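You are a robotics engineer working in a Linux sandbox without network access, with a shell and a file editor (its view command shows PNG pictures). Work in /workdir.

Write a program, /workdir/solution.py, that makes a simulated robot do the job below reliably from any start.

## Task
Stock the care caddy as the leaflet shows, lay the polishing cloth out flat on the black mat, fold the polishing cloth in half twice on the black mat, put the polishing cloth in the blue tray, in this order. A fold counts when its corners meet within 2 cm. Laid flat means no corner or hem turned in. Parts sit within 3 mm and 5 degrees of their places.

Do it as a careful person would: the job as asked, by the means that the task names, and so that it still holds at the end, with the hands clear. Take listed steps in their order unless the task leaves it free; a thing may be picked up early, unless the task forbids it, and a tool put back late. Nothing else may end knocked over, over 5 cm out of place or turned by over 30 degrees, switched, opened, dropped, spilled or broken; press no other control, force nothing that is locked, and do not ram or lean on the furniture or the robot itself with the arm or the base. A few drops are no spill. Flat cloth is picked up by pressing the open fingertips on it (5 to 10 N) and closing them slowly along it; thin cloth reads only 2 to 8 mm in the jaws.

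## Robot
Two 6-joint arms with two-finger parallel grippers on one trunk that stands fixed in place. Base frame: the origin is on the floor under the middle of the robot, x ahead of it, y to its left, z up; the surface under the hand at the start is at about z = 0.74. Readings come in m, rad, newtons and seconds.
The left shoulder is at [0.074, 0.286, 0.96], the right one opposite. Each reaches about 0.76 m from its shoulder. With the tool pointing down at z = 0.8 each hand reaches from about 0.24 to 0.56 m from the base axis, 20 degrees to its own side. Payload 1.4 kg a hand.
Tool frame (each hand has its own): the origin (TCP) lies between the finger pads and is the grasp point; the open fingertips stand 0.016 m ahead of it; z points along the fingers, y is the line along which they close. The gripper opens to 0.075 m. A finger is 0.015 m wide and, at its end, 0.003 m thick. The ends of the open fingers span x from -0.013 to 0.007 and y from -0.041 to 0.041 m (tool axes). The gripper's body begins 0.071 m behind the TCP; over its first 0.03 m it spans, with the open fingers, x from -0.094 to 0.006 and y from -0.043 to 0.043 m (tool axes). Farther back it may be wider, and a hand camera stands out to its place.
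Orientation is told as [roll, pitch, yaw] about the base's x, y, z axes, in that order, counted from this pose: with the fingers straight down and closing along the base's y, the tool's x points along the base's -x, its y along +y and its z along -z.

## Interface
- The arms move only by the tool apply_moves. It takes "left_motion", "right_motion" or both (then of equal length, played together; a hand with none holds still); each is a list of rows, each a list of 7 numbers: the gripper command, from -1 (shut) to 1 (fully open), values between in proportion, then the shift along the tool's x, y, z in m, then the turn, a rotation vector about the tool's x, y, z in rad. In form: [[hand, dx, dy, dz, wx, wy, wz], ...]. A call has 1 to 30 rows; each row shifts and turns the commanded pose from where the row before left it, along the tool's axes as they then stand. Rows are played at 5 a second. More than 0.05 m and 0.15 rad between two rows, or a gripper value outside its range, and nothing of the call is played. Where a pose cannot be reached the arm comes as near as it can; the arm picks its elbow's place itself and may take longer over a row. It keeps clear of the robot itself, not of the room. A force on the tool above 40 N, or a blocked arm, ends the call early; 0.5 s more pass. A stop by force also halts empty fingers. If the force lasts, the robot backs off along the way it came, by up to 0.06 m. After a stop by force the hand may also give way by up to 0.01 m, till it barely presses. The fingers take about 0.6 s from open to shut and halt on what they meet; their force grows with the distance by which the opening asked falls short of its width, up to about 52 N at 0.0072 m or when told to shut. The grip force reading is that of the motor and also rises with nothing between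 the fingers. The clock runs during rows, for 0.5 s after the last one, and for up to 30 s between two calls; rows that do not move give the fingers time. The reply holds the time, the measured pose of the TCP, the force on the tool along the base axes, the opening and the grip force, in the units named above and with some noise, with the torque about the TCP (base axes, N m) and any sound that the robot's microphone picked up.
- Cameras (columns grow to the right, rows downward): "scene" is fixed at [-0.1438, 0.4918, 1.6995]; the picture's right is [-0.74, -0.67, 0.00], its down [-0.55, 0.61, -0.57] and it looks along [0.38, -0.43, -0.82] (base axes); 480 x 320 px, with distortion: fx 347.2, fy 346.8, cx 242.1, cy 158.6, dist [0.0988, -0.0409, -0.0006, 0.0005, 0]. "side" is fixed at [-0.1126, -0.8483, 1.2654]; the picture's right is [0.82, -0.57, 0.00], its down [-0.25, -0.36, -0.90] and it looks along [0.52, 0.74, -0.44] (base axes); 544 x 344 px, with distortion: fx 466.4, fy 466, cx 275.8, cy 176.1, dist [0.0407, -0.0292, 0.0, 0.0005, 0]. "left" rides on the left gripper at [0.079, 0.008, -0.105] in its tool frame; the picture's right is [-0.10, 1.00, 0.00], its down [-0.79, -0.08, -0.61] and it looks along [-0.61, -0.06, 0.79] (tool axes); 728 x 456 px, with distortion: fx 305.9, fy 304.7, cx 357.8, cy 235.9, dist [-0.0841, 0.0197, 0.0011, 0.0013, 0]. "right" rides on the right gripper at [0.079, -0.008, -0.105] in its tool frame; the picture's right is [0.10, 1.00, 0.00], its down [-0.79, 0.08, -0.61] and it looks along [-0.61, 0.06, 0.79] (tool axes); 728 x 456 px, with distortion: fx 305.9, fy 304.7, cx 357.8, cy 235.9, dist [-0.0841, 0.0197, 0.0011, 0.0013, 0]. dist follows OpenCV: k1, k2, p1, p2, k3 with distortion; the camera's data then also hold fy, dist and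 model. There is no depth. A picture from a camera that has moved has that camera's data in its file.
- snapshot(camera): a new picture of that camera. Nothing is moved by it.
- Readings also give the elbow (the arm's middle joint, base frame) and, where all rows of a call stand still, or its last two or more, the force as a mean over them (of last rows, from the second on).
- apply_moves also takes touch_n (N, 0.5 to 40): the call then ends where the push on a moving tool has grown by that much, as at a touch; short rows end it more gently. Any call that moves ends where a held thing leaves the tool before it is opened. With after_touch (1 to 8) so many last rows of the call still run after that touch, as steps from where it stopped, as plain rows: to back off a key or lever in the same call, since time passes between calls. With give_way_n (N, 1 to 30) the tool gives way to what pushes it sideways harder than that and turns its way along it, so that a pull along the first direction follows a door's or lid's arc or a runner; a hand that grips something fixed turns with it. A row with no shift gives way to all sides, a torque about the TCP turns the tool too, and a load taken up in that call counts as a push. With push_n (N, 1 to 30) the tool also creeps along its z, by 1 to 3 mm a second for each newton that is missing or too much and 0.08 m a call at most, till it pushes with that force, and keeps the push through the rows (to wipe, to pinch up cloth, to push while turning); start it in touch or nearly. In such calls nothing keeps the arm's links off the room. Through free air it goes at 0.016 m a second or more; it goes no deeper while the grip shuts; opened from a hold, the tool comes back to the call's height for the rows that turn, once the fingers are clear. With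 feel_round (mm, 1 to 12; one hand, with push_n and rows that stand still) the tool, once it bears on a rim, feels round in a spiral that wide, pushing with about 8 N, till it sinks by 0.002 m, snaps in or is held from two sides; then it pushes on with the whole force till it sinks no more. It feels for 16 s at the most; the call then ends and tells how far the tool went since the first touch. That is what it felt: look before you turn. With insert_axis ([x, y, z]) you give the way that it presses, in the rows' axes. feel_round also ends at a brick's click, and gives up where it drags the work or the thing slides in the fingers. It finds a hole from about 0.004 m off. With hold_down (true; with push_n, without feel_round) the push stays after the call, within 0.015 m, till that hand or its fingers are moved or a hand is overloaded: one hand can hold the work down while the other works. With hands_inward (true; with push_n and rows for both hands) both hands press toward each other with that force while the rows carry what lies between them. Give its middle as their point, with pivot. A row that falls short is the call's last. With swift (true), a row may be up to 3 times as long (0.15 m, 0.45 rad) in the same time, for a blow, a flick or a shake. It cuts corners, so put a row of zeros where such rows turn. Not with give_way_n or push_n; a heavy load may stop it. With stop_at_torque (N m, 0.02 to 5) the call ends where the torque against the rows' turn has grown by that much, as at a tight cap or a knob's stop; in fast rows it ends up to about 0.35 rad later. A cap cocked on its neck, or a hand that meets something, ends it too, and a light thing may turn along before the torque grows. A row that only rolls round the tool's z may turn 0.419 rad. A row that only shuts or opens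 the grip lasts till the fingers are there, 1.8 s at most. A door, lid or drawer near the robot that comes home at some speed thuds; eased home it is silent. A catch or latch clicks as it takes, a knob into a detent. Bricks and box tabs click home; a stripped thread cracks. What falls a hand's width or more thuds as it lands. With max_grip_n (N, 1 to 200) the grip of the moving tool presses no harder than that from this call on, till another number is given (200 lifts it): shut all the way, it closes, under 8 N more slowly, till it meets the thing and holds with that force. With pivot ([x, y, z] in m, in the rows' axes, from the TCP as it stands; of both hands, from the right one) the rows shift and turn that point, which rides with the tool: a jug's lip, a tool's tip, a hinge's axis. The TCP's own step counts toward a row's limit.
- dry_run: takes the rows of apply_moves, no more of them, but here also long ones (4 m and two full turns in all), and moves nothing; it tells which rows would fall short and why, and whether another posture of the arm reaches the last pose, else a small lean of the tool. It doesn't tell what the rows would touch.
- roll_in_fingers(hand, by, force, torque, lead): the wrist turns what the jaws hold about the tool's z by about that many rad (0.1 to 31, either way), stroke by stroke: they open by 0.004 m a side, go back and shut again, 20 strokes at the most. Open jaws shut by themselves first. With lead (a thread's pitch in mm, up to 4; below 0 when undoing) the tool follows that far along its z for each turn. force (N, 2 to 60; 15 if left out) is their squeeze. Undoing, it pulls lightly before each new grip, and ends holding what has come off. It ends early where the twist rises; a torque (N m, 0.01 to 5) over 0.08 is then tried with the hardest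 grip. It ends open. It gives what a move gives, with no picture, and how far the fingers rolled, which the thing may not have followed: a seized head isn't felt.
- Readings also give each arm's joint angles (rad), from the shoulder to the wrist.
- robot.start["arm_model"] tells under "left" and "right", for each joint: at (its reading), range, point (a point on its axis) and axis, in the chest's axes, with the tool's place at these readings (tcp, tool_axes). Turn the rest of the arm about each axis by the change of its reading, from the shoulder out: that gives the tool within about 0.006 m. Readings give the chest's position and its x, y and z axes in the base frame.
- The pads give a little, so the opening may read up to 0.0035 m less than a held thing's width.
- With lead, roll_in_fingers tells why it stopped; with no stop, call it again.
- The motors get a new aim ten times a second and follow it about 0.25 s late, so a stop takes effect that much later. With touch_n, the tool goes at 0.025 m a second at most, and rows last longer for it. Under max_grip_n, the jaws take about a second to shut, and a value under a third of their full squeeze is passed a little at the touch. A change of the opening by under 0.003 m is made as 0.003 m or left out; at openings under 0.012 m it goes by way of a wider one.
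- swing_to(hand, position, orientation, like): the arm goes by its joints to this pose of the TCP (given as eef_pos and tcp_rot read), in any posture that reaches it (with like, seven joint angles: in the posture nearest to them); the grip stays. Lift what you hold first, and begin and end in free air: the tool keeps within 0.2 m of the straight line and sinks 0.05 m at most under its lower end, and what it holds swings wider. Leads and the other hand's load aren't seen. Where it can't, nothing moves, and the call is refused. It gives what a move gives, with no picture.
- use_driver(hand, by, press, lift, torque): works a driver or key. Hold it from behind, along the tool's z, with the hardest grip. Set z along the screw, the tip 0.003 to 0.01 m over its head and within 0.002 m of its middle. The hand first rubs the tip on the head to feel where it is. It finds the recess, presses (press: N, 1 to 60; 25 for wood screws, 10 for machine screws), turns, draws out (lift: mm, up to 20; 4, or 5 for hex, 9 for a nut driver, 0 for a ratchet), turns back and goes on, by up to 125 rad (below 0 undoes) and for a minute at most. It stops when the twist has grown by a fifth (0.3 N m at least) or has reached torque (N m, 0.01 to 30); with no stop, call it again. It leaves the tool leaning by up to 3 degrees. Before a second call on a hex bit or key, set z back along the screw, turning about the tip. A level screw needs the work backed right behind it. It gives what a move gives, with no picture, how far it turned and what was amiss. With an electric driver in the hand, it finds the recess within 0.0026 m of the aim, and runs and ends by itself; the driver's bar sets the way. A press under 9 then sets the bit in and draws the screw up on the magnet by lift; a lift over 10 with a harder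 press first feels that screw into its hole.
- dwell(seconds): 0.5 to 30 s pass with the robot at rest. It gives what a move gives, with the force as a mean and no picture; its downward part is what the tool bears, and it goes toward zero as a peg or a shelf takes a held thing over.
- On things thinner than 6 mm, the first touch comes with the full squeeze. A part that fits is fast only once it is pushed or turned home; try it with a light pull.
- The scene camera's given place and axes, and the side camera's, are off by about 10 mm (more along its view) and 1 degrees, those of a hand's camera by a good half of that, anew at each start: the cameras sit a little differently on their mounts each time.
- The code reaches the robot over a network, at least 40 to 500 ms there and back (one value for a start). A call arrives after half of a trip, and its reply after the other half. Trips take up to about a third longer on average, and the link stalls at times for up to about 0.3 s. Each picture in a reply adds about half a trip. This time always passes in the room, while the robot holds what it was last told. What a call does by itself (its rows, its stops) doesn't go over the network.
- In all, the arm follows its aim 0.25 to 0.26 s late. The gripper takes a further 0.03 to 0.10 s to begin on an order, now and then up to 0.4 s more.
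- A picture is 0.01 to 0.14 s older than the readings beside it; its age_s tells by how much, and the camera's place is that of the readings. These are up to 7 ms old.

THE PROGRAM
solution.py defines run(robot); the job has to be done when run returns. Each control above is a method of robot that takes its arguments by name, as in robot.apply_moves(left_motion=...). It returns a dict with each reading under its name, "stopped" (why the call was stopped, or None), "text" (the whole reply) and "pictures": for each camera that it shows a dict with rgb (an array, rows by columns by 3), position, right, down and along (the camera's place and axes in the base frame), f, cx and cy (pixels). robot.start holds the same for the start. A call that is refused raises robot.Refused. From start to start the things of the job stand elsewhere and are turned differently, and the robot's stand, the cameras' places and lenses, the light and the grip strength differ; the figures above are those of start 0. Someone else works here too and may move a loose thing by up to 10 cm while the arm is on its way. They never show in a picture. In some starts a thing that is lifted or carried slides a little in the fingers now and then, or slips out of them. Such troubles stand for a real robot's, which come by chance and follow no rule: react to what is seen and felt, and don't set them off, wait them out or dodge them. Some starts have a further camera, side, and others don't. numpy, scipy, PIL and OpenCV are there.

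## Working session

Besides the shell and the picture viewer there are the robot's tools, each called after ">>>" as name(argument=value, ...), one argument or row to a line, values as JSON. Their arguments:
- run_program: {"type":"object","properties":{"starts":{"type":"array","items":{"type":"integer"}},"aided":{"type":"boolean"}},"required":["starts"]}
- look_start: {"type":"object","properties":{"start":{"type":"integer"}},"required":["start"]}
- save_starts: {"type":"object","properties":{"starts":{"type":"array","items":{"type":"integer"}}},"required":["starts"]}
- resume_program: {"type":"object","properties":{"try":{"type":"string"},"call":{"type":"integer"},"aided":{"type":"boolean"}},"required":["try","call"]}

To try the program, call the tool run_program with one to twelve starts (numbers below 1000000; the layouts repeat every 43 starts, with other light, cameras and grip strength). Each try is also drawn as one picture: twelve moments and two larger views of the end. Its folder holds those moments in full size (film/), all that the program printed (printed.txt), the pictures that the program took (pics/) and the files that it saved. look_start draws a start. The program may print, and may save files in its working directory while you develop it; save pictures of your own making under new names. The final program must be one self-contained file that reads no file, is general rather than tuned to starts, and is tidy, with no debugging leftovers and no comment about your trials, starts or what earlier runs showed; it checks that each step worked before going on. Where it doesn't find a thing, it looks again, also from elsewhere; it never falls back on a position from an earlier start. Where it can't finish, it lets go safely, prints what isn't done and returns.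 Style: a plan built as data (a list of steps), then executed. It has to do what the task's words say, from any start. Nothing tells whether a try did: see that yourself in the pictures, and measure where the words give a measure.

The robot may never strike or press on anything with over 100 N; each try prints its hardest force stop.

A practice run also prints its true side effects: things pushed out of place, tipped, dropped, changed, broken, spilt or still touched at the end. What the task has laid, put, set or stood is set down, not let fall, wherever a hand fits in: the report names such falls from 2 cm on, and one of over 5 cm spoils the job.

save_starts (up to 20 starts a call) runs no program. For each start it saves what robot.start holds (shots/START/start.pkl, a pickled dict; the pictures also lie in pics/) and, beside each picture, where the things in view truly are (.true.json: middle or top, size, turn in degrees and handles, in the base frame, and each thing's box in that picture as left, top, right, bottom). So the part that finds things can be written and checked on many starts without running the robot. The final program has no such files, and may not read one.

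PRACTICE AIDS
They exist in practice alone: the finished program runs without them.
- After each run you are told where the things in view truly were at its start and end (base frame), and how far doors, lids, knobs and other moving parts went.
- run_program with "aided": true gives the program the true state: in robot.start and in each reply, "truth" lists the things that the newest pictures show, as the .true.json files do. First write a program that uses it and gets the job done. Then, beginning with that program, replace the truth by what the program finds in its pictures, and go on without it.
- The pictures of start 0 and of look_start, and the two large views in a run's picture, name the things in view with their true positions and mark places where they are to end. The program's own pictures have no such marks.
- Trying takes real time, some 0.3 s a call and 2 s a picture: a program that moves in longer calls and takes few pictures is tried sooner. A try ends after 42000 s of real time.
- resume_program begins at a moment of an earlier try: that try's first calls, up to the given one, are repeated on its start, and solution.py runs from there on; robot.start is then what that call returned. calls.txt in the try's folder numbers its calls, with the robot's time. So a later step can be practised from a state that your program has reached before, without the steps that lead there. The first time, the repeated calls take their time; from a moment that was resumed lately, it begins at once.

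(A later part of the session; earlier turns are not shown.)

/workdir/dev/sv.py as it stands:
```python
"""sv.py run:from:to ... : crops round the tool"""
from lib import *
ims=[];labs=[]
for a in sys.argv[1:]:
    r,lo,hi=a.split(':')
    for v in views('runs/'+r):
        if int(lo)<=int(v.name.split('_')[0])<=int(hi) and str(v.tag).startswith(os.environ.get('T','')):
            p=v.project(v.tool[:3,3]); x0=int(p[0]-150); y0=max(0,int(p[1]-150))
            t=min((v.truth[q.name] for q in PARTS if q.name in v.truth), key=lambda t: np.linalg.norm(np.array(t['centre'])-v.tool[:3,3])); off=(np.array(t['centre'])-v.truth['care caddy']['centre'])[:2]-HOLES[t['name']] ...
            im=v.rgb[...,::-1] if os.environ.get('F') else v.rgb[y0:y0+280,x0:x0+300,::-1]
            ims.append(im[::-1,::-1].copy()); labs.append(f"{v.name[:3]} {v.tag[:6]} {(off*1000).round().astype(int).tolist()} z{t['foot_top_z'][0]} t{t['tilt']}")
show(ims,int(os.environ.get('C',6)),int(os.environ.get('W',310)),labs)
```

```bash
cd /workdir && cat src/i_part_sight.py src/e_room.py src/e_calibration.py
```

```text
class Part:
    """One of the caddy's parts, round about its axis; heights count from its foot.

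    walls are (from, to, radius); rings are lines round it as (height, radius, whether it gets paler upward);
    patches are (height, radius, tints, their spread), the first being the top face."""

    BLUR = 0.011  # the share by which blurred edges make it seem farther off than it is
    TURNING = np.array([0.3, 0.06, 0.08])  # how much more its tints vary when it lies on its side

    def __init__(self, name, top, walls, rings, grip, patches):
        self.name, self.walls, self.rings = name, walls, rings
        self.height, self.top_radius = top
        self.radius = max(radius for _, _, radius in walls)
        self.grip_height, self.grip_width = grip
        self.patch_heights, self.patch_radii, self.tints, self.spreads = map(np.array, zip(*patches))
        self.profile = np.array(sorted([(z, radius) for *ends, radius in walls for z in ends] + [ring[:2] for ring in rings] + [top]))

    def post(self, pose):
        return Post(pose, self.radius, self.height)

    def corners(self):
        return np.vstack([z * UP + radius * circle(12) for z, radius in [(0.0, self.radius), *self.profile]])

    def shows(self, points, eye, margin):
        """Which of these points it does not hide from the eye itself."""
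        ways = (eye - points) / np.linalg.norm(eye - points, axis=1, keepdims=True)
        on_ray = points + np.multiply.outer([0.003, 0.007, 0.012, 0.02, 0.03, 0.045, 0.07], ways)
        radii = np.interp(on_ray[..., 2], *self.profile.T, left=-1, right=-1)
        return np.all(np.hypot(on_ray[..., 0], on_ray[..., 1]) > radii + margin, axis=0)

    def outline(self, eye):
        """The top's rim, the rings and the flanks, as far as the eye sees them."""
        facing, far = heading(eye), math.hypot(eye[0], eye[1])
        ring = circle(36)
        pieces = [(self.height * UP + self.top_radius * ring, np.cross(ring, UP), ring, 0.0)]
        pieces += [(z * UP + radius * ring, np.cross(ring, UP), np.tile(UP, (36, 1)), 0.0005) for z, radius, _ in self.rings]
        for low, high, radius in self.walls:
            if far > 1.4 * radius:
                sides = level(facing + np.array([-1, 1]) * math.acos(radius / far))
                pieces += [(z * UP + radius * sides, np.tile(UP, (2, 1)), sides, -0.001) for z in np.arange(low + 0.001, high, 0.003)]
        points, tangents, outward = [np.vstack(column) for column in list(zip(*pieces))[:3]]
        shown = self.shows(points, eye, np.concatenate([np.full(len(piece[0]), piece[3]) for piece in pieces]))
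        return points[shown], tangents[shown], outward[shown]

    def edges(self, view, points, pixels, normals, reach):
        rise = np.gradient(profiles(view.cached(root_colours), pixels, normals, reach), axis=1)
        rise = ndimage.gaussian_filter1d(rise, 0.8 if reach > 4 else 0.3, axis=1) / 0.22
        paler = sum(way * (points[:, 2:] == z) for z, _, way in self.rings)
        return np.where(paler == 0, np.linalg.norm(rise, axis=2), 1.5 * paler * rise[..., 2])

    def oddness(self, view, poses, count=9):
        """How far the colours of its top and near side are off what they should be at each pose, in spreads squared."""
        eye = np.einsum("nji,nj->ni", poses[:, :3, :3], view.pose[:3, 3] - poses[:, :3, 3])
        arc = level(heading(eye)[:, None] + 1.8 * (np.arange(count) - count // 2) / count)
        spots = [z * UP + radius * (arc if i else 0 * arc + circle(count))
                 for i, (z, radius) in enumerate(zip(self.patch_heights, self.patch_radii))]
        pixels = view.project(apply(poses, np.concatenate(spots, axis=1)))
        free = sample((~view.hidden).astype(np.float32), pixels).reshape(len(poses), -1, count).mean(axis=2) > 0.6
        facing = np.tile(np.hypot(eye[:, :1], eye[:, 1:2]) - self.radius > 0.12 * np.abs(eye[:, 2:]), len(spots))
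        facing[:, 0] = eye[:, 2] - self.height > 0.35 * np.linalg.norm(eye, axis=1)
        colours = np.median(sample(view.cached(tints), pixels).reshape(len(poses), -1, count, 3), axis=2)
        turned = (1 - poses[:, 2:3, 2:3].clip(0, 1)) * self.TURNING
        odd = np.minimum(np.sum(((colours - self.tints) / (self.spreads + turned)) ** 2, axis=2), 24)
        return np.mean(np.where(facing, np.where(free, odd, [24] + [8] * (len(spots) - 1)), 5), axis=1)

    def contrast(self, view, poses):
        """How well its flanks stand out from what is beside them at each pose, from 0 to 1."""
        eye = np.einsum("nji,nj->ni", poses[:, :3, :3], view.pose[:3, 3] - poses[:, :3, 3])
        sides = level(heading(eye)[:, None] + [-math.pi / 2, math.pi / 2])
        heights = np.linspace(0.1, 0.9, 5) * self.height
        inner, outer = [sample(view.cached(root_colours), view.project(apply(poses, np.concatenate(
            [z * UP + (np.interp(z, *self.profile.T) + by) * sides for z in heights], axis=1)))) for by in (-0.005, 0.005)]
        return np.minimum(np.linalg.norm(inner - outer, axis=2) / 2.5, 1).mean(axis=1)

    def match(self, view, pose, reaches, spread, hidden=False, starts=None):
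        """Its pose as fitted to the picture from this guess, and the share of its outline that fits."""
        middle = frame(np.eye(3), self.height / 2 * UP)
        local = inverse(view.pose) @ pose @ middle
        found = match_outline(view, self, lambda six: local @ nudge(six) @ inverse(middle), reaches, spread, hidden, starts)
        return (pose @ middle @ nudge(found[0]) @ inverse(middle), found[2]) if found else (pose, 0.0)

    def tumbled(self, view, centre, half):
        """The best score and pose with which the picture shows it near this point, however it may lie."""
        middles = level_grid([*centre[:2], 0], (half, half), 0.005, 0.765).reshape(-1, 3)
        middles = middles[sample((~view.hidden).astype(np.float32), view.project(middles)[None])[0] > 0.5]
        tries = []
        for tilt in np.radians([0, 30, 60, 85, 110] if len(middles) else []):
            for axes in rot(tilt * circle(max(1, round(20 * math.sin(tilt))))):
                poses = frame(axes, middles - self.height / 2 * axes[:, 2])
                poses = poses[np.argsort(self.oddness(view, poses, 1))[:300]]
                costs = self.oddness(view, poses) - 12 * self.contrast(view, poses)
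                tries += [(costs[i], poses[i]) for i in np.argsort(costs)[:2]]
        found = sorted((self.settle(view, pose) for _, pose in sorted(tries, key=lambda t: t[0])[:60]), key=lambda f: -f[0])
        return max(found + [self.settle(view, pose) for _, pose in found[:8]], key=lambda f: f[0], default=(0.0, None))

    def settle(self, view, pose):
        """The score and pose that a rough guess at how it lies comes to."""
        pose, share = self.match(view, pose, (9, 6, 4, 3, 2), [0.008] * 3 + [0.25, 0.25, 0.001])
        resting = abs(apply(pose, self.corners())[:, 2].min() - TABLE_Z - 0.012) < 0.025
        return resting * (share - self.oddness(view, pose[None])[0] / 25), pose

    def candidates(self, view, centre, half, count):
        """Feet of the likeliest places at which the picture shows a disc like its top."""
        step = 0.0015
        grid = level_grid([*centre[:2], 0], half, step, TABLE_Z + self.height)
        pixels = view.project(grid)
        down, across = np.gradient(sample(view.cached(root_colours), pixels), axis=(0, 1))
        rise = down + 1j * across
        free = ndimage.binary_erosion(sample((~view.hidden).astype(np.float32), pixels) > 0.99)
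        lines = free * np.sum(rise ** 2, axis=2) / (np.sum(np.abs(rise) ** 2, axis=2) + 0.1)
        offsets = np.add.outer(np.arange(-22, 23), 1j * np.arange(-22, 23))
        ring = np.exp(-(np.abs(offsets) - self.top_radius / step) ** 2 / 1.5)
        score = signal.fftconvolve(lines, ring / ring.sum() * np.exp(-2j * np.angle(offsets)), "same").real
        best = (score == ndimage.maximum_filter(score, 9)) & (score > 0.2)
        return [at_height(point, TABLE_Z) for point in grid[best][np.argsort(-score[best])[:count]]]


def root_colours(rgb):
    return np.sqrt(cv2.GaussianBlur(rgb.astype(np.float32), (0, 0), 0.7))


def tints(rgb):
    """Brightness, redness and yellowness, each counted from that of the green table."""
    logs = log_colours(rgb)
    image = np.dstack([logs.mean(axis=2), logs[..., 0] - logs[..., 1], yellowness(rgb)])
    table = (greenness(rgb) > 0.07) & (greenness(rgb) < 0.3) & (logs[..., 1] > logs[..., 0])
    return image - np.median(image[table] if table.sum() > 500 else image.reshape(-1, 3), axis=0)


POT = dict(top=(0.0468, 0.0149), walls=[(0.0057, 0.0263, 0.0149), (0.035, 0.046, 0.015)],
           rings=[(0.0003, 0.0146, 0), (0.0057, 0.0149, 1), (0.0263, 0.0149, -1)], grip=(0.042, 0.030))
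PARTS = [
    Part("floor oil bottle", top=(0.0998, 0.0108), walls=[(0.003, 0.046, 0.0188), (0.048, 0.068, 0.0193), (0.086, 0.099, 0.0108)],
         rings=[(0.0003, 0.019, 0), (0.0475, 0.0193, 1), (0.0682, 0.0193, -1), (0.0858, 0.0108, 0)], grip=(0.060, 0.038),
         patches=[(0.100, 0.005, (-0.5, 0.14, -0.03), (0.45, 0.04, 0.08)), (0.025, 0.019, (-0.8, -0.24, 0.15), (0.35, 0.07, 0.08)),
                  (0.080, 0.015, (-0.3, -0.2, 0.13), (0.3, 0.12, 0.08))]),
    Part("beeswax jar", top=(0.0398, 0.0269), walls=[(0.0042, 0.0248, 0.0264), (0.029, 0.039, 0.027)],
         rings=[(0.0042, 0.0264, 1), (0.0248, 0.0264, -1)], grip=(0.036, 0.054),
         patches=[(0.040, 0.013, (0.3, 0.19, 0.75), (0.3, 0.1, 0.45)), (0.015, 0.027, (-0.16, 0.18, 0.18), (0.4, 0.04, 0.14)),
                  (0.034, 0.027, (-0.37, 0.33, 1.1), (0.35, 0.07, 0.35))]),
    Part("felt buffer", top=(0.0475, 0.0133), walls=[(0.002, 0.016, 0.022), (0.030, 0.044, 0.0151)],
         rings=[(0.0003, 0.0217, 0), (0.0085, 0.0218, -1), (0.0169, 0.0217, 0), (0.024, 0.0121, 0)], grip=(0.044, 0.030),
         patches=[(0.048, 0.007, (0.3, 0.32, 0.36), (0.2, 0.08, 0.1)), (0.012, 0.022, (-0.38, 0.35, 0.4), (0.35, 0.05, 0.08)),
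                  (0.036, 0.015, (-0.25, 0.41, 0.52), (0.35, 0.04, 0.07))]),
    Part("light stain pot", **POT,
         patches=[(0.047, 0.007, (0.54, 0.13, 0.05), (0.2, 0.05, 0.11)), (0.015, 0.015, (-0.13, 0.17, 0.13), (0.35, 0.04, 0.07)),
                  (0.038, 0.015, (0.05, 0.21, 0.26), (0.3, 0.04, 0.09))]),
    Part("dark stain pot", **POT,
         patches=[(0.047, 0.007, (-0.3, 0.36, 0.2), (0.35, 0.13, 0.14)), (0.015, 0.015, (-0.17, 0.16, 0.13), (0.4, 0.04, 0.07)),
                  (0.038, 0.015, (-1.0, 0.33, 0.29), (0.3, 0.12, 0.11))])]


# Balls (x, y, z, radius; tool axes) that cover a finger from its inner face outward, and the rest of the hand.
FINGER_BALLS = np.array([[x, y, z, radius] for xs, y, z, radius in [
    ((0.004, -0.002), 0.0, 0.013, 0.003), ((0.003, -0.005, -0.012), 0.001, 0.0, 0.004),
    ((0.002, -0.010, -0.022), 0.003, -0.013, 0.005), ((-0.001, -0.017, -0.033), 0.008, -0.03, 0.008),
    ((-0.004, -0.026, -0.046), 0.012, -0.052, 0.012)] for x in xs])
HAND_BALLS = np.array([[x, y, -0.083, 0.021] for x in (-0.012, -0.044, -0.076) for y in (-0.03, 0.0, 0.03)] + [
    [-0.044, 0.0, -0.11, 0.042], [-0.044, 0.0, -0.166, 0.045], [-0.044, 0.0, -0.216, 0.05],
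    [0.03, 0.0, -0.135, 0.022], [0.085, 0.0, -0.115, 0.026]])
FINGER_BALL_COUNT = 2 * len(FINGER_BALLS)
ARMS_MARGIN = 0.025
TRUNK_X, TRUNK_Z = 0.163, 0.86


def arm_balls(arm, q, width):
    """Middles and radii of balls that cover a hand and its forearm, at one set of joint angles or several."""
    fingers = [FINGER_BALLS * [1, sign, 1, 1] + [0, sign * width / 2, 0, 0] for sign in (-1, 1)]
    balls = np.vstack(fingers + [HAND_BALLS])
    tool, points, _ = arm.chain(q)
    elbow, wrist = points[..., 2:3, :], points[..., 3:4, :]
    forearm = elbow + np.linspace(0, 1, 5)[:, None] * (wrist - elbow)
    return np.concatenate([apply(tool, balls[:, :3]), forearm], -2), np.r_[balls[:, 3], 0.06, 0.042, 0.042, 0.042, 0.04]


def between(first, second):
    """The least room between the balls of two arms, for each of their postures."""
    distances = np.linalg.norm(first[0][..., :, None, :] - second[0][..., None, :, :], axis=-1)
    return np.min(distances - first[1][:, None] - second[1], axis=(-2, -1)) - ARMS_MARGIN


def beyond(offsets):
    """Distance from a solid, given how far a point lies outside each of its faces."""
    return np.linalg.norm(np.maximum(offsets, 0), axis=-1) + np.minimum(offsets.max(axis=-1), 0)


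class Block:
    def __init__(self, pose, half):
        self.pose, self.half = pose, np.array(half, float)

    def distance(self, points):
        return beyond(np.abs(apply(inverse(self.pose), points)) - self.half)

    def corners(self):
        return apply(self.pose, self.half * [[x, y, z] for x in (-1, 1) for y in (-1, 1) for z in (-1, 1)])


class Rim(Block):
    """The four walls of a tray."""

    def distance(self, points):
        inner = np.abs(apply(inverse(self.pose), points))[..., :2] - self.half[:2] + 0.008
        return np.maximum(super().distance(points), -inner.max(axis=-1))


class Post:
    """A cylinder that stands on this pose."""

    def __init__(self, pose, radius, height):
        self.pose, self.radius, self.height = pose, radius, height

    def distance(self, points):
        x, y, z = np.moveaxis(apply(inverse(self.pose), points), -1, 0)
        return beyond(np.stack([np.hypot(x, y) - self.radius, np.abs(z - self.height / 2) - self.height / 2], -1))

    def corners(self):
        return apply(self.pose, np.vstack([z * UP + self.radius * circle(10) for z in (0.0, self.height)]))


class Room:
    """What the arms must keep clear of; slack is how far they may come into the margin round the robot's own body."""

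    BODY = {"robot": Block(standing([TRUNK_X - 0.2, 0.0, TRUNK_Z - 0.2]), (0.208, 0.43, 0.208)),
            "left shoulder": Post(standing([0.06, 0.3, 0.72]), 0.06, 0.3), "right shoulder": Post(standing([0.06, -0.3, 0.72]), 0.06, 0.3)}

    def __init__(self):
        self.things, self.slack = dict(self.BODY), 0.0

    def distance(self, points, skip=()):
        return np.min([thing.distance(points) + self.slack * (name in self.BODY)
                       for name, thing in self.things.items() if name not in skip], axis=0)

    def clearance(self, balls, skip=()):
        middles, radii = balls
        height = middles[..., 2] - MAT_Z
        height[..., :FINGER_BALL_COUNT] += 0.025
        return np.min(np.minimum(height, self.distance(middles, skip)) - radii, axis=-1)


class ArmModel:
    """Where a hand and its camera truly are: joint offsets, sag and the camera's seat, learnt from pictures."""

    SPREAD = np.array([0.02, 0.04, 0.05, 0.05, 0.04, 0.05, 0.0015, 0.0015, 0.002] + [0.0005] * 3 + [0.01] * 3)
    USUAL_SAG = np.array([0.001, 0.0015, 0.004])
    PLAY = np.array([0.0015] * 3 + [0.004] * 3)

    def __init__(self, hand, first_view):
        self.hand, self.arm = hand, hand.arm
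        self.told_mount = inverse(self.arm.first) @ first_view.told
        self.finger_mount = find_mount([first_view], self.told_mount)
        self.errors = np.zeros(len(self.SPREAD))

    def loads(self, q):
        """Weight's torque on the shoulder, the elbow and the wrist."""
        tool, points, axes = self.arm.chain(q)
        masses = [(1.2, (points[1] + points[2]) / 2), (1.0, (points[2] + points[3]) / 2),
                  (0.4, points[4]), (0.9, (points[5] + tool[:3, 3]) / 2)]
        return np.array([sum(axes[j] @ np.cross(at - points[j], [0, 0, -9.81 * mass]) for mass, at in masses[j - 1:])
                         for j in (1, 2, 3)])

    def bend(self, loads, errors):
        return errors[:6] + np.r_[0, (self.USUAL_SAG + errors[6:9]) * loads, 0, 0]

    def mount(self, errors=None):
        tips = frame(np.eye(3), FINGER_TIP[0])
        return tips @ nudge((self.errors if errors is None else errors)[9:]) @ inverse(tips) @ self.finger_mount

    def true_pose(self, read, q):
        return self.arm.forward(q + self.bend(self.loads(q), self.errors)) @ inverse(self.arm.forward(q)) @ read

    def now(self):
        return self.true_pose(self.hand.pose, self.hand.q)

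    def reading_for(self, pose):
        """The pose to command so that the hand truly stands at this one."""
        q = self.arm.solve(pose, self.arm.range[2, 0])
        return self.arm.nearest(self.arm.forward(q - self.bend(self.loads(q), self.errors)))

    def allows(self, q):
        return self.arm.allows(q - self.errors[:6], 0.06)

    def settle(self, view):
        """Gives a picture of this hand's camera its best known pose."""
        view.tool = self.true_pose(view.read, view.q)
        view.mount = self.mount()
        view.pose = view.tool @ view.mount

    def adopt(self, view):
        view.side, view.q, view.opening = self.hand.side, self.hand.q.copy(), self.hand.width
        view.read = view.told @ inverse(self.told_mount)
        view.hidden = gripper_mask(view, self.finger_mount, view.opening)
        self.settle(view)
        return view


class Calibration:
    """Both arms' errors and the landmarks' places, fitted to all sightings so far."""

    def __init__(self, rig):
        start = rig.robot.start["pictures"]
        self.arms = {side: ArmModel(rig.hands[side], View(start[side])) for side in SIDES}
        self.sightings = []

    def note(self, view, landmark, six, information, place):
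        """Keeps where the camera stood towards a landmark; the joints' play limits how much that counts."""
        model = self.arms[view.side]
        limited = information - information @ np.linalg.solve(np.diag(model.PLAY ** -2) + information, information)
        values, vectors = np.linalg.eigh(limited)
        self.sightings.append(dict(
            side=view.side, landmark=landmark, q=view.q, loads=model.loads(view.q),
            rest=inverse(model.arm.forward(view.q)) @ view.read, mount=view.mount,
            camera=inverse(level_frame(place)) @ view.tool @ nudge(six) @ view.mount,
            weight=(vectors * np.sqrt(np.maximum(values, 0))).T))

    def refit(self):
        landmarks = list({id(s["landmark"]): s["landmark"] for s in self.sightings}.values())
        size = len(ArmModel.SPREAD)
        first = {side: i * size for i, side in enumerate(SIDES)}
        places = np.array([landmark.place for landmark in landmarks])
        known = {}

        def misses(x):
            rows = []
            for i, s in enumerate(self.sightings):
                model, errors = self.arms[s["side"]], x[first[s["side"]]:][:size]
                n = landmarks.index(s["landmark"])
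                place = places[n] + x[2 * size + 3 * n:][:3]
                key = (i, errors.tobytes(), place.tobytes())
                if key not in known:
                    camera = model.arm.forward(s["q"] + model.bend(s["loads"], errors)) @ s["rest"] @ model.mount(errors)
                    miss = s["mount"] @ inverse(level_frame(place) @ s["camera"]) @ camera @ inverse(s["mount"])
                    known[key] = s["weight"] @ np.r_[miss[:3, 3], cv2.Rodrigues(miss[:3, :3])[0].ravel()]
                rows.append(known[key])
            return np.concatenate(rows) / 2

        guess = np.r_[self.arms["left"].errors, self.arms["right"].errors, np.zeros(places.size)]
        spread = np.r_[ArmModel.SPREAD, ArmModel.SPREAD, np.full(places.size, 0.1)]
        x = fit(lambda x: 4 * misses(x), guess, spread * 1.0, scale=2.0, rounds=3)
        for side in SIDES:
            self.arms[side].errors = x[first[side]:][:size]
        for landmark, place in zip(landmarks, places + x[2 * size:].reshape(-1, 3)):
            landmark.place = place
        return misses(x) * 2
```

```bash
cd /workdir && T=seat F=1 C=3 W=640 ./py dev/sv.py 054_start33:123:127 054_start83:120:135 >/dev/null; cut -c1-170 runs/054_start83/log.txt | grep -n -A14 "fetch felt" | head -40; cut -c1-170 runs/054_start28/log.txt | grep -A12 "fetch dark" | head -30
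```

```text
26:[81 t92.3 r164]   fetch felt buffer True [array([  0.225,  -0.322,   0.769,  -8.202, -16.   ]), array([  0.392,  -0.299,   0.781, 106.187, -16.   ])] 0.0283 0.054
27-[83 t97.5 r175]   held 0.64 2 [18.336 -0.413]
28-[85 t99.6 r180]   held 0.79 1 [20.029 -1.653]
29-[85 t99.6 r181]     aside [3.966 0.321 6.385]
30-[86 t101.6 r185]     at (-0.004, -0.005, 1) [ 1.623 -2.64   0.072] [-2.9  3.3 10.5]
31-[87 t101.6 r186]   held 0.82 1 [20.726 -1.731]
32-[87 t101.6 r186]   down [ 1.825 -1.07   1.491]
33-[90 t104.2 r192]   held 0.82 1 [20.72  -1.554]
34-[90 t104.2 r193]     aside [ 5.03  -1.674  6.756]
35-[91 t105.4 r195]     aside [ 6.146 -0.42   6.569]
36-[92 t106.8 r198]     at (-0.004, -0.005, 1) [ 1.573 -3.308  1.411] [-2.5  3.5  7.7]
37-[93 t106.8 r199]   held 0.8 1 [20.763 -1.593]
38-[93 t106.8 r199]   down [ 2.22  -1.752  2.483]
39-[96 t109.4 r206]   held 0.74 1 [20.751 -1.434]
40-[96 t109.4 r206]     aside [ 6.646 -0.49   6.897]
--
66:[135 t165.6 r333]   fetch felt buffer False [array([ 0.385, -0.295,  0.766,  2.838, 32.55 ]), array([ 0.395, -0.128,  0.774, -0.   , -0.   ])] 0.0507 0.051000000000000004
67-[145 t181.5 r371]   tumbled felt buffer [np.float64(0.46), np.float64(0.57), np.float64(0.46), np.float64(0.39), np.float64(0.54)] (array([ 0.393, -0.292,  0.764]), array
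68-[149 t202.4 r405]   tumbled felt buffer [np.float64(0.33)] (array([ 0.389, -0.285,  0.784]), array([ 0.017, -0.943, -0.331])) {'name': 'felt buffer', 'centre': [0.194, -0
69:[149 t202.4 r405]   fetch felt buffer False [array([  0.392,  -0.292,   0.772, 110.756, -18.88 ]), array([  0.398,  -0.13 ,   0.774, 105.   ,  -0.   ])] 0.0507 0.05100000
70-[159 t220.8 r456]   tumbled felt buffer [np.float64(0.52), np.float64(0.54), np.float64(0.41), np.float64(0.56), np.float64(0.44)] (array([ 0.386, -0.297,  0.779]), array
71-[163 t240.9 r487]   tumbled felt buffer [np.float64(0.32)] (array([ 0.376, -0.302,  0.763]), array([ 0.37 ,  0.627, -0.685])) {'name': 'felt buffer', 'centre': [0.194, -0
72:[163 t240.9 r487]   fetch felt buffer False [array([ 0.381, -0.3  ,  0.785, 38.895, 29.345]), array([ 0.396, -0.129,  0.774, 45.   , -0.   ])] 0.0507 0.051000000000000004
73-[173 t257.2 r527]   tumbled felt buffer [np.float64(0.4), np.float64(0.54), np.float64(0.57), np.float64(0.6), np.float64(0.45)] (array([ 0.385, -0.297,  0.78 ]), array([
74-[177 t277.1 r558]   tumbled felt buffer [np.float64(0.24)] (array([ 0.402, -0.309,  0.756]), array([-0.504, -0.776,  0.379])) {'name': 'felt buffer', 'centre': [0.194, -0
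75:[177 t277.1 r558]   fetch felt buffer False [array([ 0.386, -0.297,  0.783, 37.571, 46.594]), array([ 0.399, -0.126,  0.768, 45.   , 18.   ])] 0.0507 0.051000000000000004
76-[187 t293.6 r593]   tumbled felt buffer [np.float64(0.47), np.float64(0.55), np.float64(0.5), np.float64(0.56), np.float64(0.43)] (array([ 0.388, -0.295,  0.78 ]), array(
77-[191 t311.5 r620]   tumbled felt buffer [np.float64(0.26)] (array([ 0.385, -0.296,  0.772]), array([-0.875, -0.335, -0.349])) {'name': 'felt buffer', 'centre': [0.194, -0
78:[191 t311.5 r620]   fetch felt buffer False [array([ 0.387, -0.295,  0.782, -6.508, 12.402]), array([ 0.397, -0.128,  0.768,  0.   ,  6.   ])] 0.0507 0.051000000000000004
79-[201 t327.1 r653]   tumbled felt buffer [np.float64(0.45), np.float64(0.54), np.float64(0.62), np.float64(0.53), np.float64(0.44)] (array([ 0.47 , -0.364,  0.762]), array
80-[201 t327.1 r656] TROUBLE there is no clear way to carry the felt buffer
81-[219 t354.8 r691]   fetch light stain pot True [array([  0.236,  -0.323,   0.766, -77.97 ,   8.   ]), array([  0.384,  -0.367,   0.778, -41.746,   8.   ])] 0.0289 0.054
82-[221 t357.6 r698]   held 0.9 1 [-6.053  0.277]
83-[223 t359.3 r703]   held 0.88 1 [-6.312  0.362]
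84-[223 t359.3 r704]     aside [ 0.455 -4.068  9.02 ]
85-[224 t360.7 r706]     aside [0.692 0.074 8.125]
86-[225 t362.1 r709]     at (-0.004, -0.005, 1) [-0.881  0.111 -2.782] [0.3 0.1 0.1]
87-[226 t363.1 r711]     at (-0.001, -0.009, 0) [ -1.365  -0.35  -10.086] [-1.3 -0.1  0.2]
88-[227 t364.1 r713]     at (0.0, -0.017, 0) [ -0.69   -0.458 -14.036] [ 0.8 -0.3  4.2]
89-[228 t364.1 r717]   held 0.6 3 [-5.635  0.246]
[203 t307.7 r576]   fetch dark stain pot True [array([  0.413,  -0.435,   0.766, -21.248,   8.   ]), array([  0.367,  -0.36 ,   0.778, -55.994,   8.   ])] 0.0288 0.054
[205 t310.1 r582]   held 0.88 1 [-3.057 -0.29 ]
[207 t311.8 r586]   held 0.79 1 [-3.175 -0.169]
[207 t311.8 r587]     aside [ 3.175  0.672 12.268]
[208 t313.2 r589]     aside [ 3.078  0.648 12.273]
[209 t313.9 r591]     aside [ 3.096  0.554 12.171]
[210 t315.5 r594]     at (-0.004, -0.005, 1) [-3.855  0.072  1.154] [ 0.4 -0.8  2. ]
[211 t315.5 r595]   held 0.82 1 [-3.236 -0.375]
[211 t315.5 r595]   down [-3.718  0.129  1.678]
[214 t318.2 r601]   held 0.82 1 [-3.195 -0.12 ]
[214 t318.2 r601]     aside [ 4.891  0.021 14.287]
[215 t320.3 r605]     at (-0.004, -0.005, 1) [-3.797 -0.338  2.281] [ 0.9 -0.1  3.7]
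[216 t320.3 r606]   held 0.79 1 [-3.379 -0.475]
--
[267 t377.1 r717]   fetch dark stain pot True [array([  0.415,  -0.437,   0.766, -36.394,   8.   ]), array([  0.367,  -0.36 ,   0.778, -55.994,   8.   ])] 0.029 0.054
[269 t379.5 r723]   held 0.81 1 [-4.117 -1.342]
[271 t381.1 r728]   held 0.78 1 [-4.214 -1.233]
[271 t381.1 r728]     aside [ 3.974 -1.853 11.396]
[272 t382.4 r731]     aside [ 3.86   0.612 11.202]
[273 t383.2 r733]     aside [ 3.652 -0.579 11.25 ]
[274 t384.8 r736]     at (-0.004, -0.005, 1) [-3.673 -0.779  1.419] [ 1.3 -1.5  4.4]
[275 t384.8 r737]   held 0.83 1 [-4.307 -1.379]
[275 t384.8 r737]   down [-3.764 -0.751  2.041]
[278 t387.5 r744]   held 0.78 1 [-4.205 -1.238]
[278 t387.5 r744]     aside [ 6.582 -1.219 12.335]
[279 t388.8 r746]     aside [ 6.341  0.054 12.818]
[280 t390.4 r750]     at (-0.004, -0.005, 1) [-2.726 -0.244  1.729] [ 1.4 -0.5  4.1]
```

View /workdir/view/a.png

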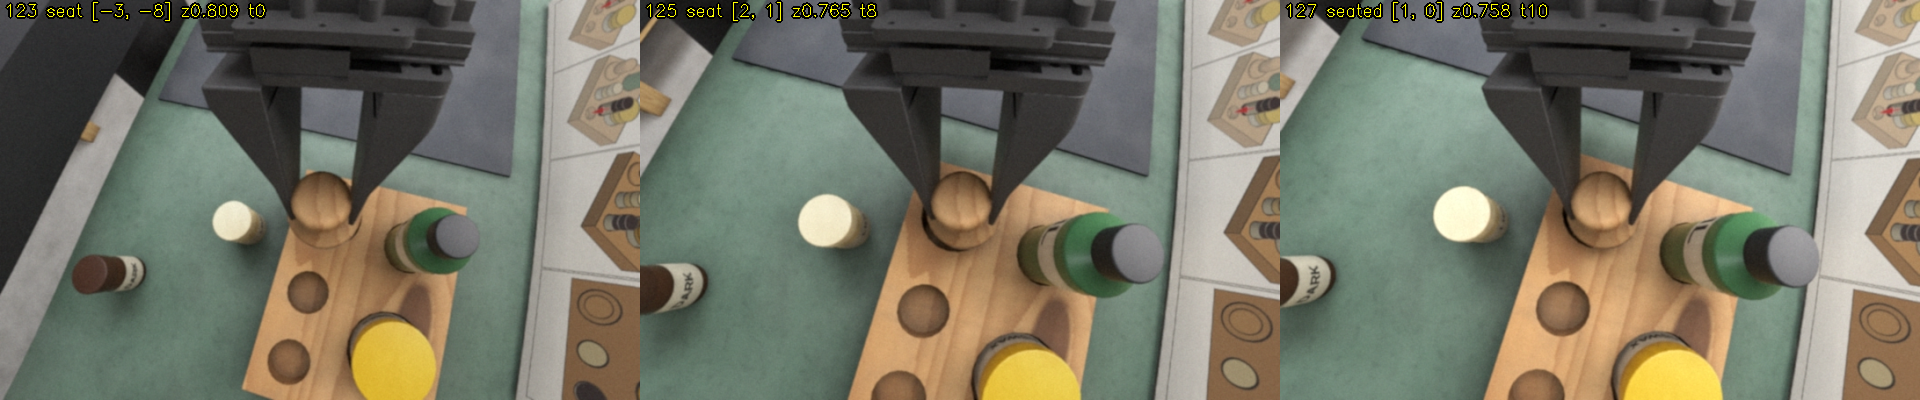

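```bash
cd /workdir && T=seat C=6 W=310 ./py dev/sv.py 054_start28:205:222 054_start83:83:112 >/dev/null; cut -c1-170 runs/054_start83/log.txt | sed -n 41,64p
```

```text
[97 t111.3 r210]     at (-0.004, -0.005, 1) [ 3.039 -2.932  1.723] [-2.8  3.2  8. ]
[98 t111.3 r211]   held 0.8 1 [22.064 -0.926]
[98 t111.3 r211]   down [ 3.702 -2.041  2.806]
[101 t113.9 r217]   held 0.83 1 [22.128 -0.885]
[101 t113.9 r218]     aside [ 7.102 -2.214  6.159]
[102 t115.1 r220]     aside [ 7.509 -1.605  5.87 ]
[103 t116.0 r222]     aside [ 7.872 -1.162  6.525]
[104 t116.7 r224]     aside [ 7.963 -0.966  6.53 ]
[105 t117.5 r226]     aside [ 8.07  -0.988  6.551]
[107 t119.7 r231]     at (-0.004, -0.005, 1) [-0.027  0.542 -3.263] [ 0.7 -0.4  1.6]
[108 t120.7 r233]     at (-0.001, -0.009, 0) [-1.088  0.727 -4.915] [-1.7 -1.   1.6]
[109 t121.7 r236]     at (0.0, -0.017, 0) [-0.241 -2.49  -6.73 ] [-1.4  0.5  7.5]
[110 t121.7 r237]   held 0.92 1 [24.122  0.278]
[110 t121.7 r237]   down [ 0.374 -2.351 -3.377]
[113 t124.3 r244]   held 0.75 1 [26.039 -0.441]
[113 t124.3 r244]     aside [ 1.661 -0.074  2.904]
[114 t126.1 r248]     at (-0.004, -0.005, 1) [ 0.466 -0.829 -3.423] [0.  2.6 4.5]
[115 t127.1 r251]     at (-0.001, -0.009, 0) [ 0.777 -1.85  -4.97 ] [-3.4  0.8  6.6]
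[116 t128.3 r254]     at (0.0, -0.017, 0) [ 1.218 -2.602 -6.063] [-5.1  3.3 11.3]
[117 t128.3 r255]   held 0.74 1 [25.982 -2.955]
[117 t128.3 r256]   down [ -0.303  -2.387 -11.928]
[121 t132.5 r267]   seated? [ 0.866 -1.751  6.754] [ 1.152 -2.317] 0.49 odd 5.0
[121 t132.5 r267]   RESULT felt buffer True False [ 0. 12.] [0.805, 0.853] 0
[131 t149.1 r311]   tumbled felt buffer [np.float64(0.47), np.float64(0.6), np.float64(0.41), np.float64(0.52), np.float64(0.41)] (array([ 0.391, -0.294,  0.76 ]), array(
```

View /workdir/view/a.png

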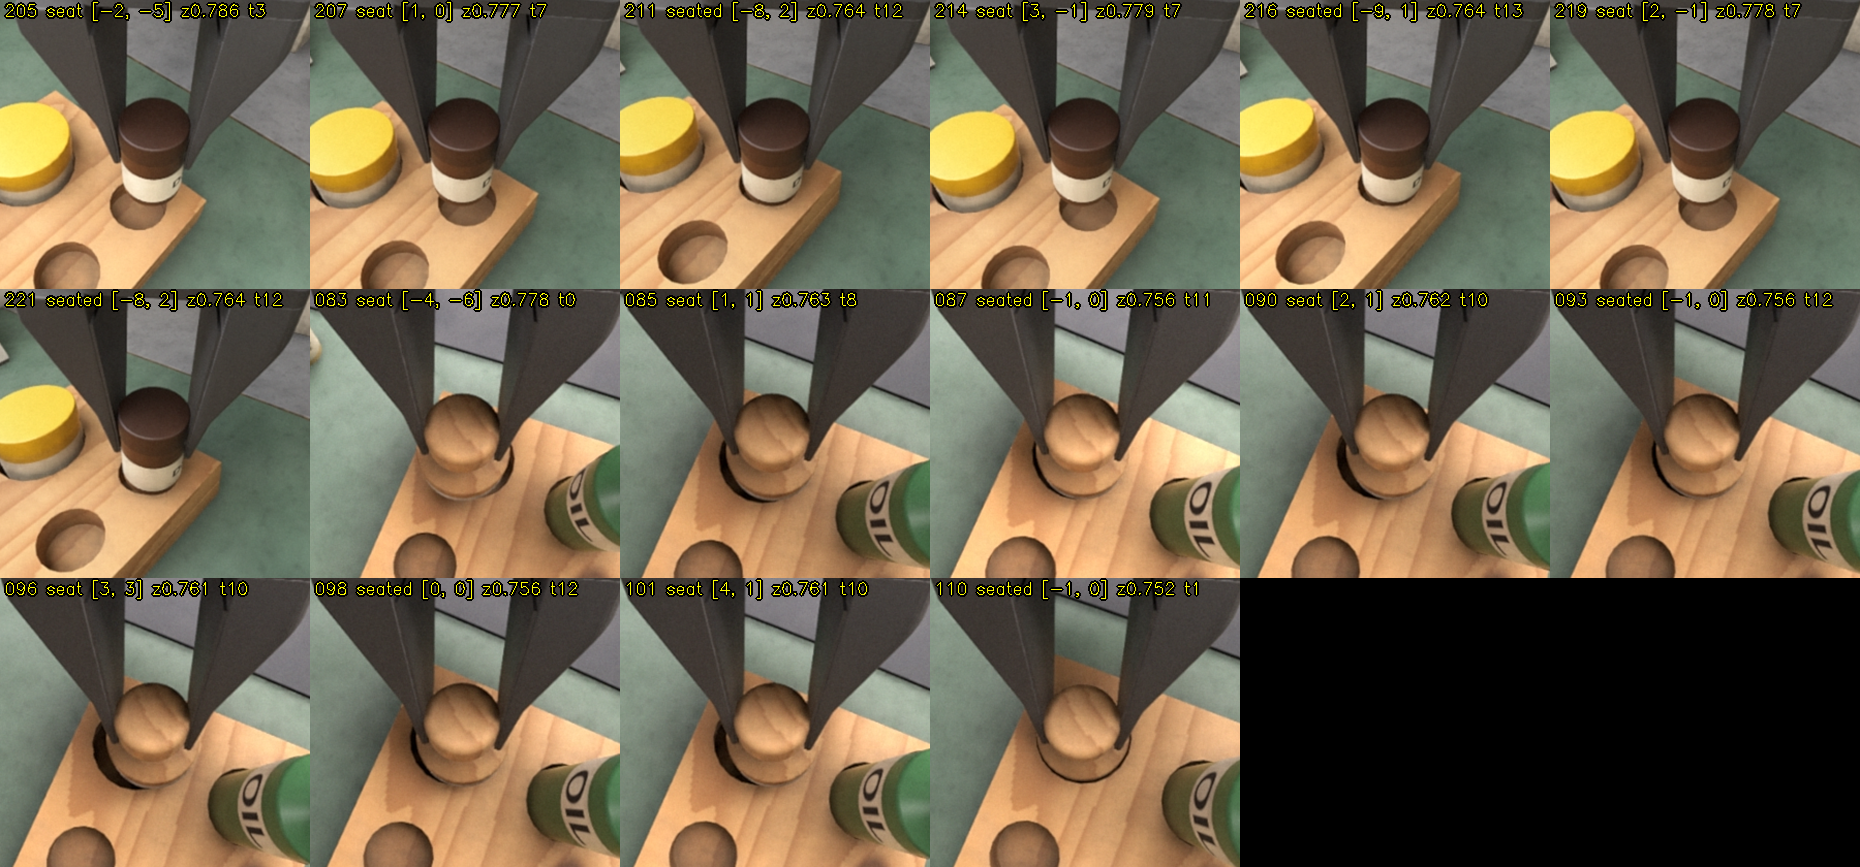

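```bash
cd /workdir && F=1 C=3 W=640 ./py dev/sv.py 054_start83:117:126 >/dev/null; grep -E "^ *(11[6-9]|12[0-3])\b" runs/054_start83/calls.txt | cut -c1-400; for s in 9 14 21 38; do echo == $s; grep -vE "aside|   at |held|  down|seated\?|tumbled" runs/054_start$s/log.txt | sed 's/array//g; s/  */ /g' | cut -c1-150 | tail -14; done
```

```text
116 128.3 s apply_moves
117 128.4 s snapshot
118 129.5 s apply_moves
119 131.1 s apply_moves
120 132.5 s apply_moves
121 132.5 s snapshot
122 137.5 s apply_moves
123 137.5 s snapshot
== 9
[380 t563.9 r1071] fetch light stain pot False [([ 0.253, -0.535, 0.766, -80.64 , 8. ]), ([ 0.43 , -0.454, 0.778, -52.653, 8. ])] 0.0537 0.054
[386 t572.1 r1083] fetch light stain pot False [([ 0.254, -0.534, 0.766, -20.415, 8. ]), ([ 0.43 , -0.454, 0.778, -52.653, 8. ])] 0.0537 0.054
[392 t581.1 r1096] fetch light stain pot False [([ 0.253, -0.535, 0.766, -95.635, 8. ]), ([ 0.43 , -0.454, 0.778, -52.653, 8. ])] 0.0537 0.054
[398 t590.2 r1109] fetch light stain pot False [([ 0.253, -0.534, 0.766, -5.448, 8. ]), ([ 0.43 , -0.454, 0.778, -52.653, 8. ])] 0.0537 0.054
[404 t597.8 r1119] fetch light stain pot False [([ 0.252, -0.534, 0.766, -50.652, -0. ]), ([ 0.428, -0.453, 0.778, -37.653, -0. ])] 0.0537 0.054
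[410 t607.6 r1134] fetch light stain pot False [([ 0.253, -0.535, 0.766, -110.641, 8. ]), ([ 0.43 , -0.454, 0.778, -52.653, 8. ])] 0.0537 0.054
[416 t617.2 r1148] fetch light stain pot False [([ 0.253, -0.534, 0.766, 9.554, 8. ]), ([ 0.43 , -0.454, 0.778, -52.653, 8. ])] 0.0537 0.054
[422 t627.1 r1162] fetch light stain pot False [([ 0.253, -0.536, 0.766, -125.684, 8. ]), ([ 0.43 , -0.454, 0.778, -52.653, 8. ])] 0.0537 0.054
[422 t627.1 r1162] TROUBLE the light stain pot could not be put in its hole
[438 t653.6 r1198] SABOTAGE dark stain pot
[462 t703.3 r1272] fetch dark stain pot True [([ 0.279, -0.347, 0.742, -77.568, 41.725]), ([ 0.364, -0.217, 0.772, -105. , -48. ])] 0.0286 0.051000000
[467 t714.1 r1294] RIGHTED True
[480 t732.7 r1316] fetch dark stain pot True [([ 0.369, -0.219, 0.77 , 14.823, 8. ]), ([ 0.43 , -0.506, 0.778, -59.149, 8. ])] 0.0289 0.054
[491 t751.3 r1357] RESULT dark stain pot True True [0. 0.] [0.752, 0.799] 0
== 14
[358 t518.3 r1002] fetch light stain pot False [([ 0.405, -0.057, 0.77 , 5.102, 8. ]), ([ 0.421, -0.254, 0.778, -37.648, 8. ])] 0.0541 0.054
[366 t526.7 r1019] fetch light stain pot False [([ 0.404, -0.058, 0.77 , -9.909, 8. ]), ([ 0.421, -0.254, 0.778, -37.648, 8. ])] 0.0541 0.054
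[392 t572.5 r1111] fetch light stain pot False [([ 0.445, -0.027, 0.75 , 35.507, 40.385]), ([ 0.345, -0.024, 0.774, -30. , -30. ])] 0.0509 0.051000000
[418 t623.4 r1203] fetch light stain pot False [([ 0.434, -0.036, 0.746, 35.053, 22.79 ]), ([ 0.379, -0.057, 0.743, -45.052, 22.79 ])] 0.0509 0.051000
[430 t639.8 r1227] fetch light stain pot False [([ 0.424, -0.053, 0.77 , -25.839, 8. ]), ([ 0.421, -0.254, 0.778, -37.648, 8. ])] 0.0541 0.054
[438 t650.1 r1242] fetch light stain pot False [([ 0.406, -0.058, 0.77 , 50.022, 8. ]), ([ 0.421, -0.254, 0.778, -37.648, 8. ])] 0.0541 0.054
[446 t659.0 r1255] fetch light stain pot False [([ 0.405, -0.058, 0.77 , -39.978, 8. ]), ([ 0.421, -0.254, 0.778, -37.648, 8. ])] 0.0541 0.054
[446 t659.0 r1255] TROUBLE the light stain pot could not be put in its hole
[464 t679.5 r1283] SABOTAGE dark stain pot
[487 t723.6 r1364] fetch dark stain pot True [([ 0.312, -0.282, 0.752, 113.187, -37.031]), ([ 0.35 , -0.022, 0.774, 90. , 54. ])] 0.0291 0.05100000000
[492 t732.4 r1385] RIGHTED True
[503 t745.7 r1410] fetch dark stain pot True [([ 0.349, -0.025, 0.77 , 43.155, 8. ]), ([ 0.421, -0.306, 0.778, -45.869, 8. ])] 0.0285 0.054
[515 t762.0 r1458] RESULT dark stain pot True False [ 1. -1.] [0.752, 0.799] 0
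[529 t791.5 r1518] TROUBLE there is no clear way to carry the dark stain pot
== 21
[116 t240.2 r474] RESULT floor oil bottle True True [1. 1.] [0.752, 0.852] 0
[134 t268.1 r513] SABOTAGE beeswax jar
[148 t288.0 r539] fetch beeswax jar True [([ 0.379, -0.384, 0.76 , 0.142, 8. ]), ([ 0.503, -0.375, 0.772, -54.644, 8. ])] 0.0524 0.075
[159 t304.1 r574] RESULT beeswax jar True True [ 2. -1.] [0.752, 0.792] 0
[177 t332.0 r611] SABOTAGE felt buffer
[188 t349.1 r635] fetch felt buffer True [([ 0.42 , -0.463, 0.769, -68.681, 24. ]), ([ 0.444, -0.288, 0.781, 1.837, 24. ])] 0.0282 0.054
[200 t368.7 r681] RESULT felt buffer True True [1. 1.] [0.752, 0.8] 0
[215 t391.6 r715] SABOTAGE light stain pot
[227 t408.3 r739] fetch light stain pot True [([ 0.305, -0.494, 0.766, -37.992, 8. ]), ([ 0.436, -0.35 , 0.778, -37.549, 8. ])] 0.0286 0.054
[239 t427.2 r793] RESULT light stain pot True True [0. 1.] [0.752, 0.799] 0
[257 t455.3 r840] SABOTAGE dark stain pot
[280 t507.0 r942] fetch dark stain pot True [([ 0.278, -0.388, 0.745, -21.446, -4.773]), ([ 0.331, -0.144, 0.749, 29.906, -4.773])] 0.0289 0.051000000
[285 t517.8 r967] RIGHTED True
[295 t535.8 r1012] TROUBLE there is no clear way to carry the dark stain pot
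== 38
[1095 t1394.8 r2795] RESULT light stain pot True True [ 1. -0.] [0.752, 0.799] 0
[1114 t1417.0 r2831] SABOTAGE dark stain pot
[1125 t1431.2 r2852] fetch dark stain pot False [([ 0.384, -0.496, 0.766, -31.147, 8. ]), ([ 0.478, -0.456, 0.778, -50.404, 8. ])] 0.0539 0.054
[1135 t1444.7 r2874] fetch dark stain pot False [([ 0.383, -0.495, 0.766, -46.163, 8. ]), ([ 0.478, -0.456, 0.778, -50.404, 8. ])] 0.0539 0.054
[1159 t1491.3 r2951] fetch dark stain pot True [([ 0.388, -0.483, 0.749, -72.468, -21.691]), ([ 0.491, -0.19 , 0.776, -75. , 54.541])] 0.0288 0.051000
[1164 t1505.9 r2982] RIGHTED True
[1179 t1527.9 r3011] fetch dark stain pot False [([ 0.518, -0.134, 0.77 , 19.972, 8. ]), ([ 0.478, -0.456, 0.778, -50.404, 8. ])] 0.0539 0.054
[1193 t1547.8 r3039] fetch dark stain pot False [([ 0.517, -0.134, 0.77 , 4.97 , 8. ]), ([ 0.478, -0.456, 0.778, -50.404, 8. ])] 0.0539 0.054
[1207 t1567.7 r3067] fetch dark stain pot False [([ 0.517, -0.134, 0.77 , -10.05 , 8. ]), ([ 0.478, -0.456, 0.778, -50.404, 8. ])] 0.0539 0.054
[1221 t1587.8 r3098] fetch dark stain pot False [([ 0.519, -0.134, 0.77 , 34.931, 8. ]), ([ 0.478, -0.456, 0.778, -50.404, 8. ])] 0.0539 0.054
[1235 t1608.0 r3126] fetch dark stain pot False [([ 0.516, -0.134, 0.77 , 49.956, 8. ]), ([ 0.478, -0.456, 0.778, -50.404, 8. ])] 0.0539 0.054
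[1249 t1627.9 r3155] fetch dark stain pot False [([ 0.517, -0.134, 0.77 , -70.077, 8. ]), ([ 0.478, -0.456, 0.778, -50.404, 8. ])] 0.0539 0.054
[1263 t1647.9 r3187] fetch dark stain pot False [([ 0.519, -0.136, 0.77 , -55.095, 16. ]), ([ 0.48 , -0.457, 0.778, -50.404, 16. ])] 0.0539 0.054
[1263 t1647.9 r3187] TROUBLE the dark stain pot could not be put in its hole
```

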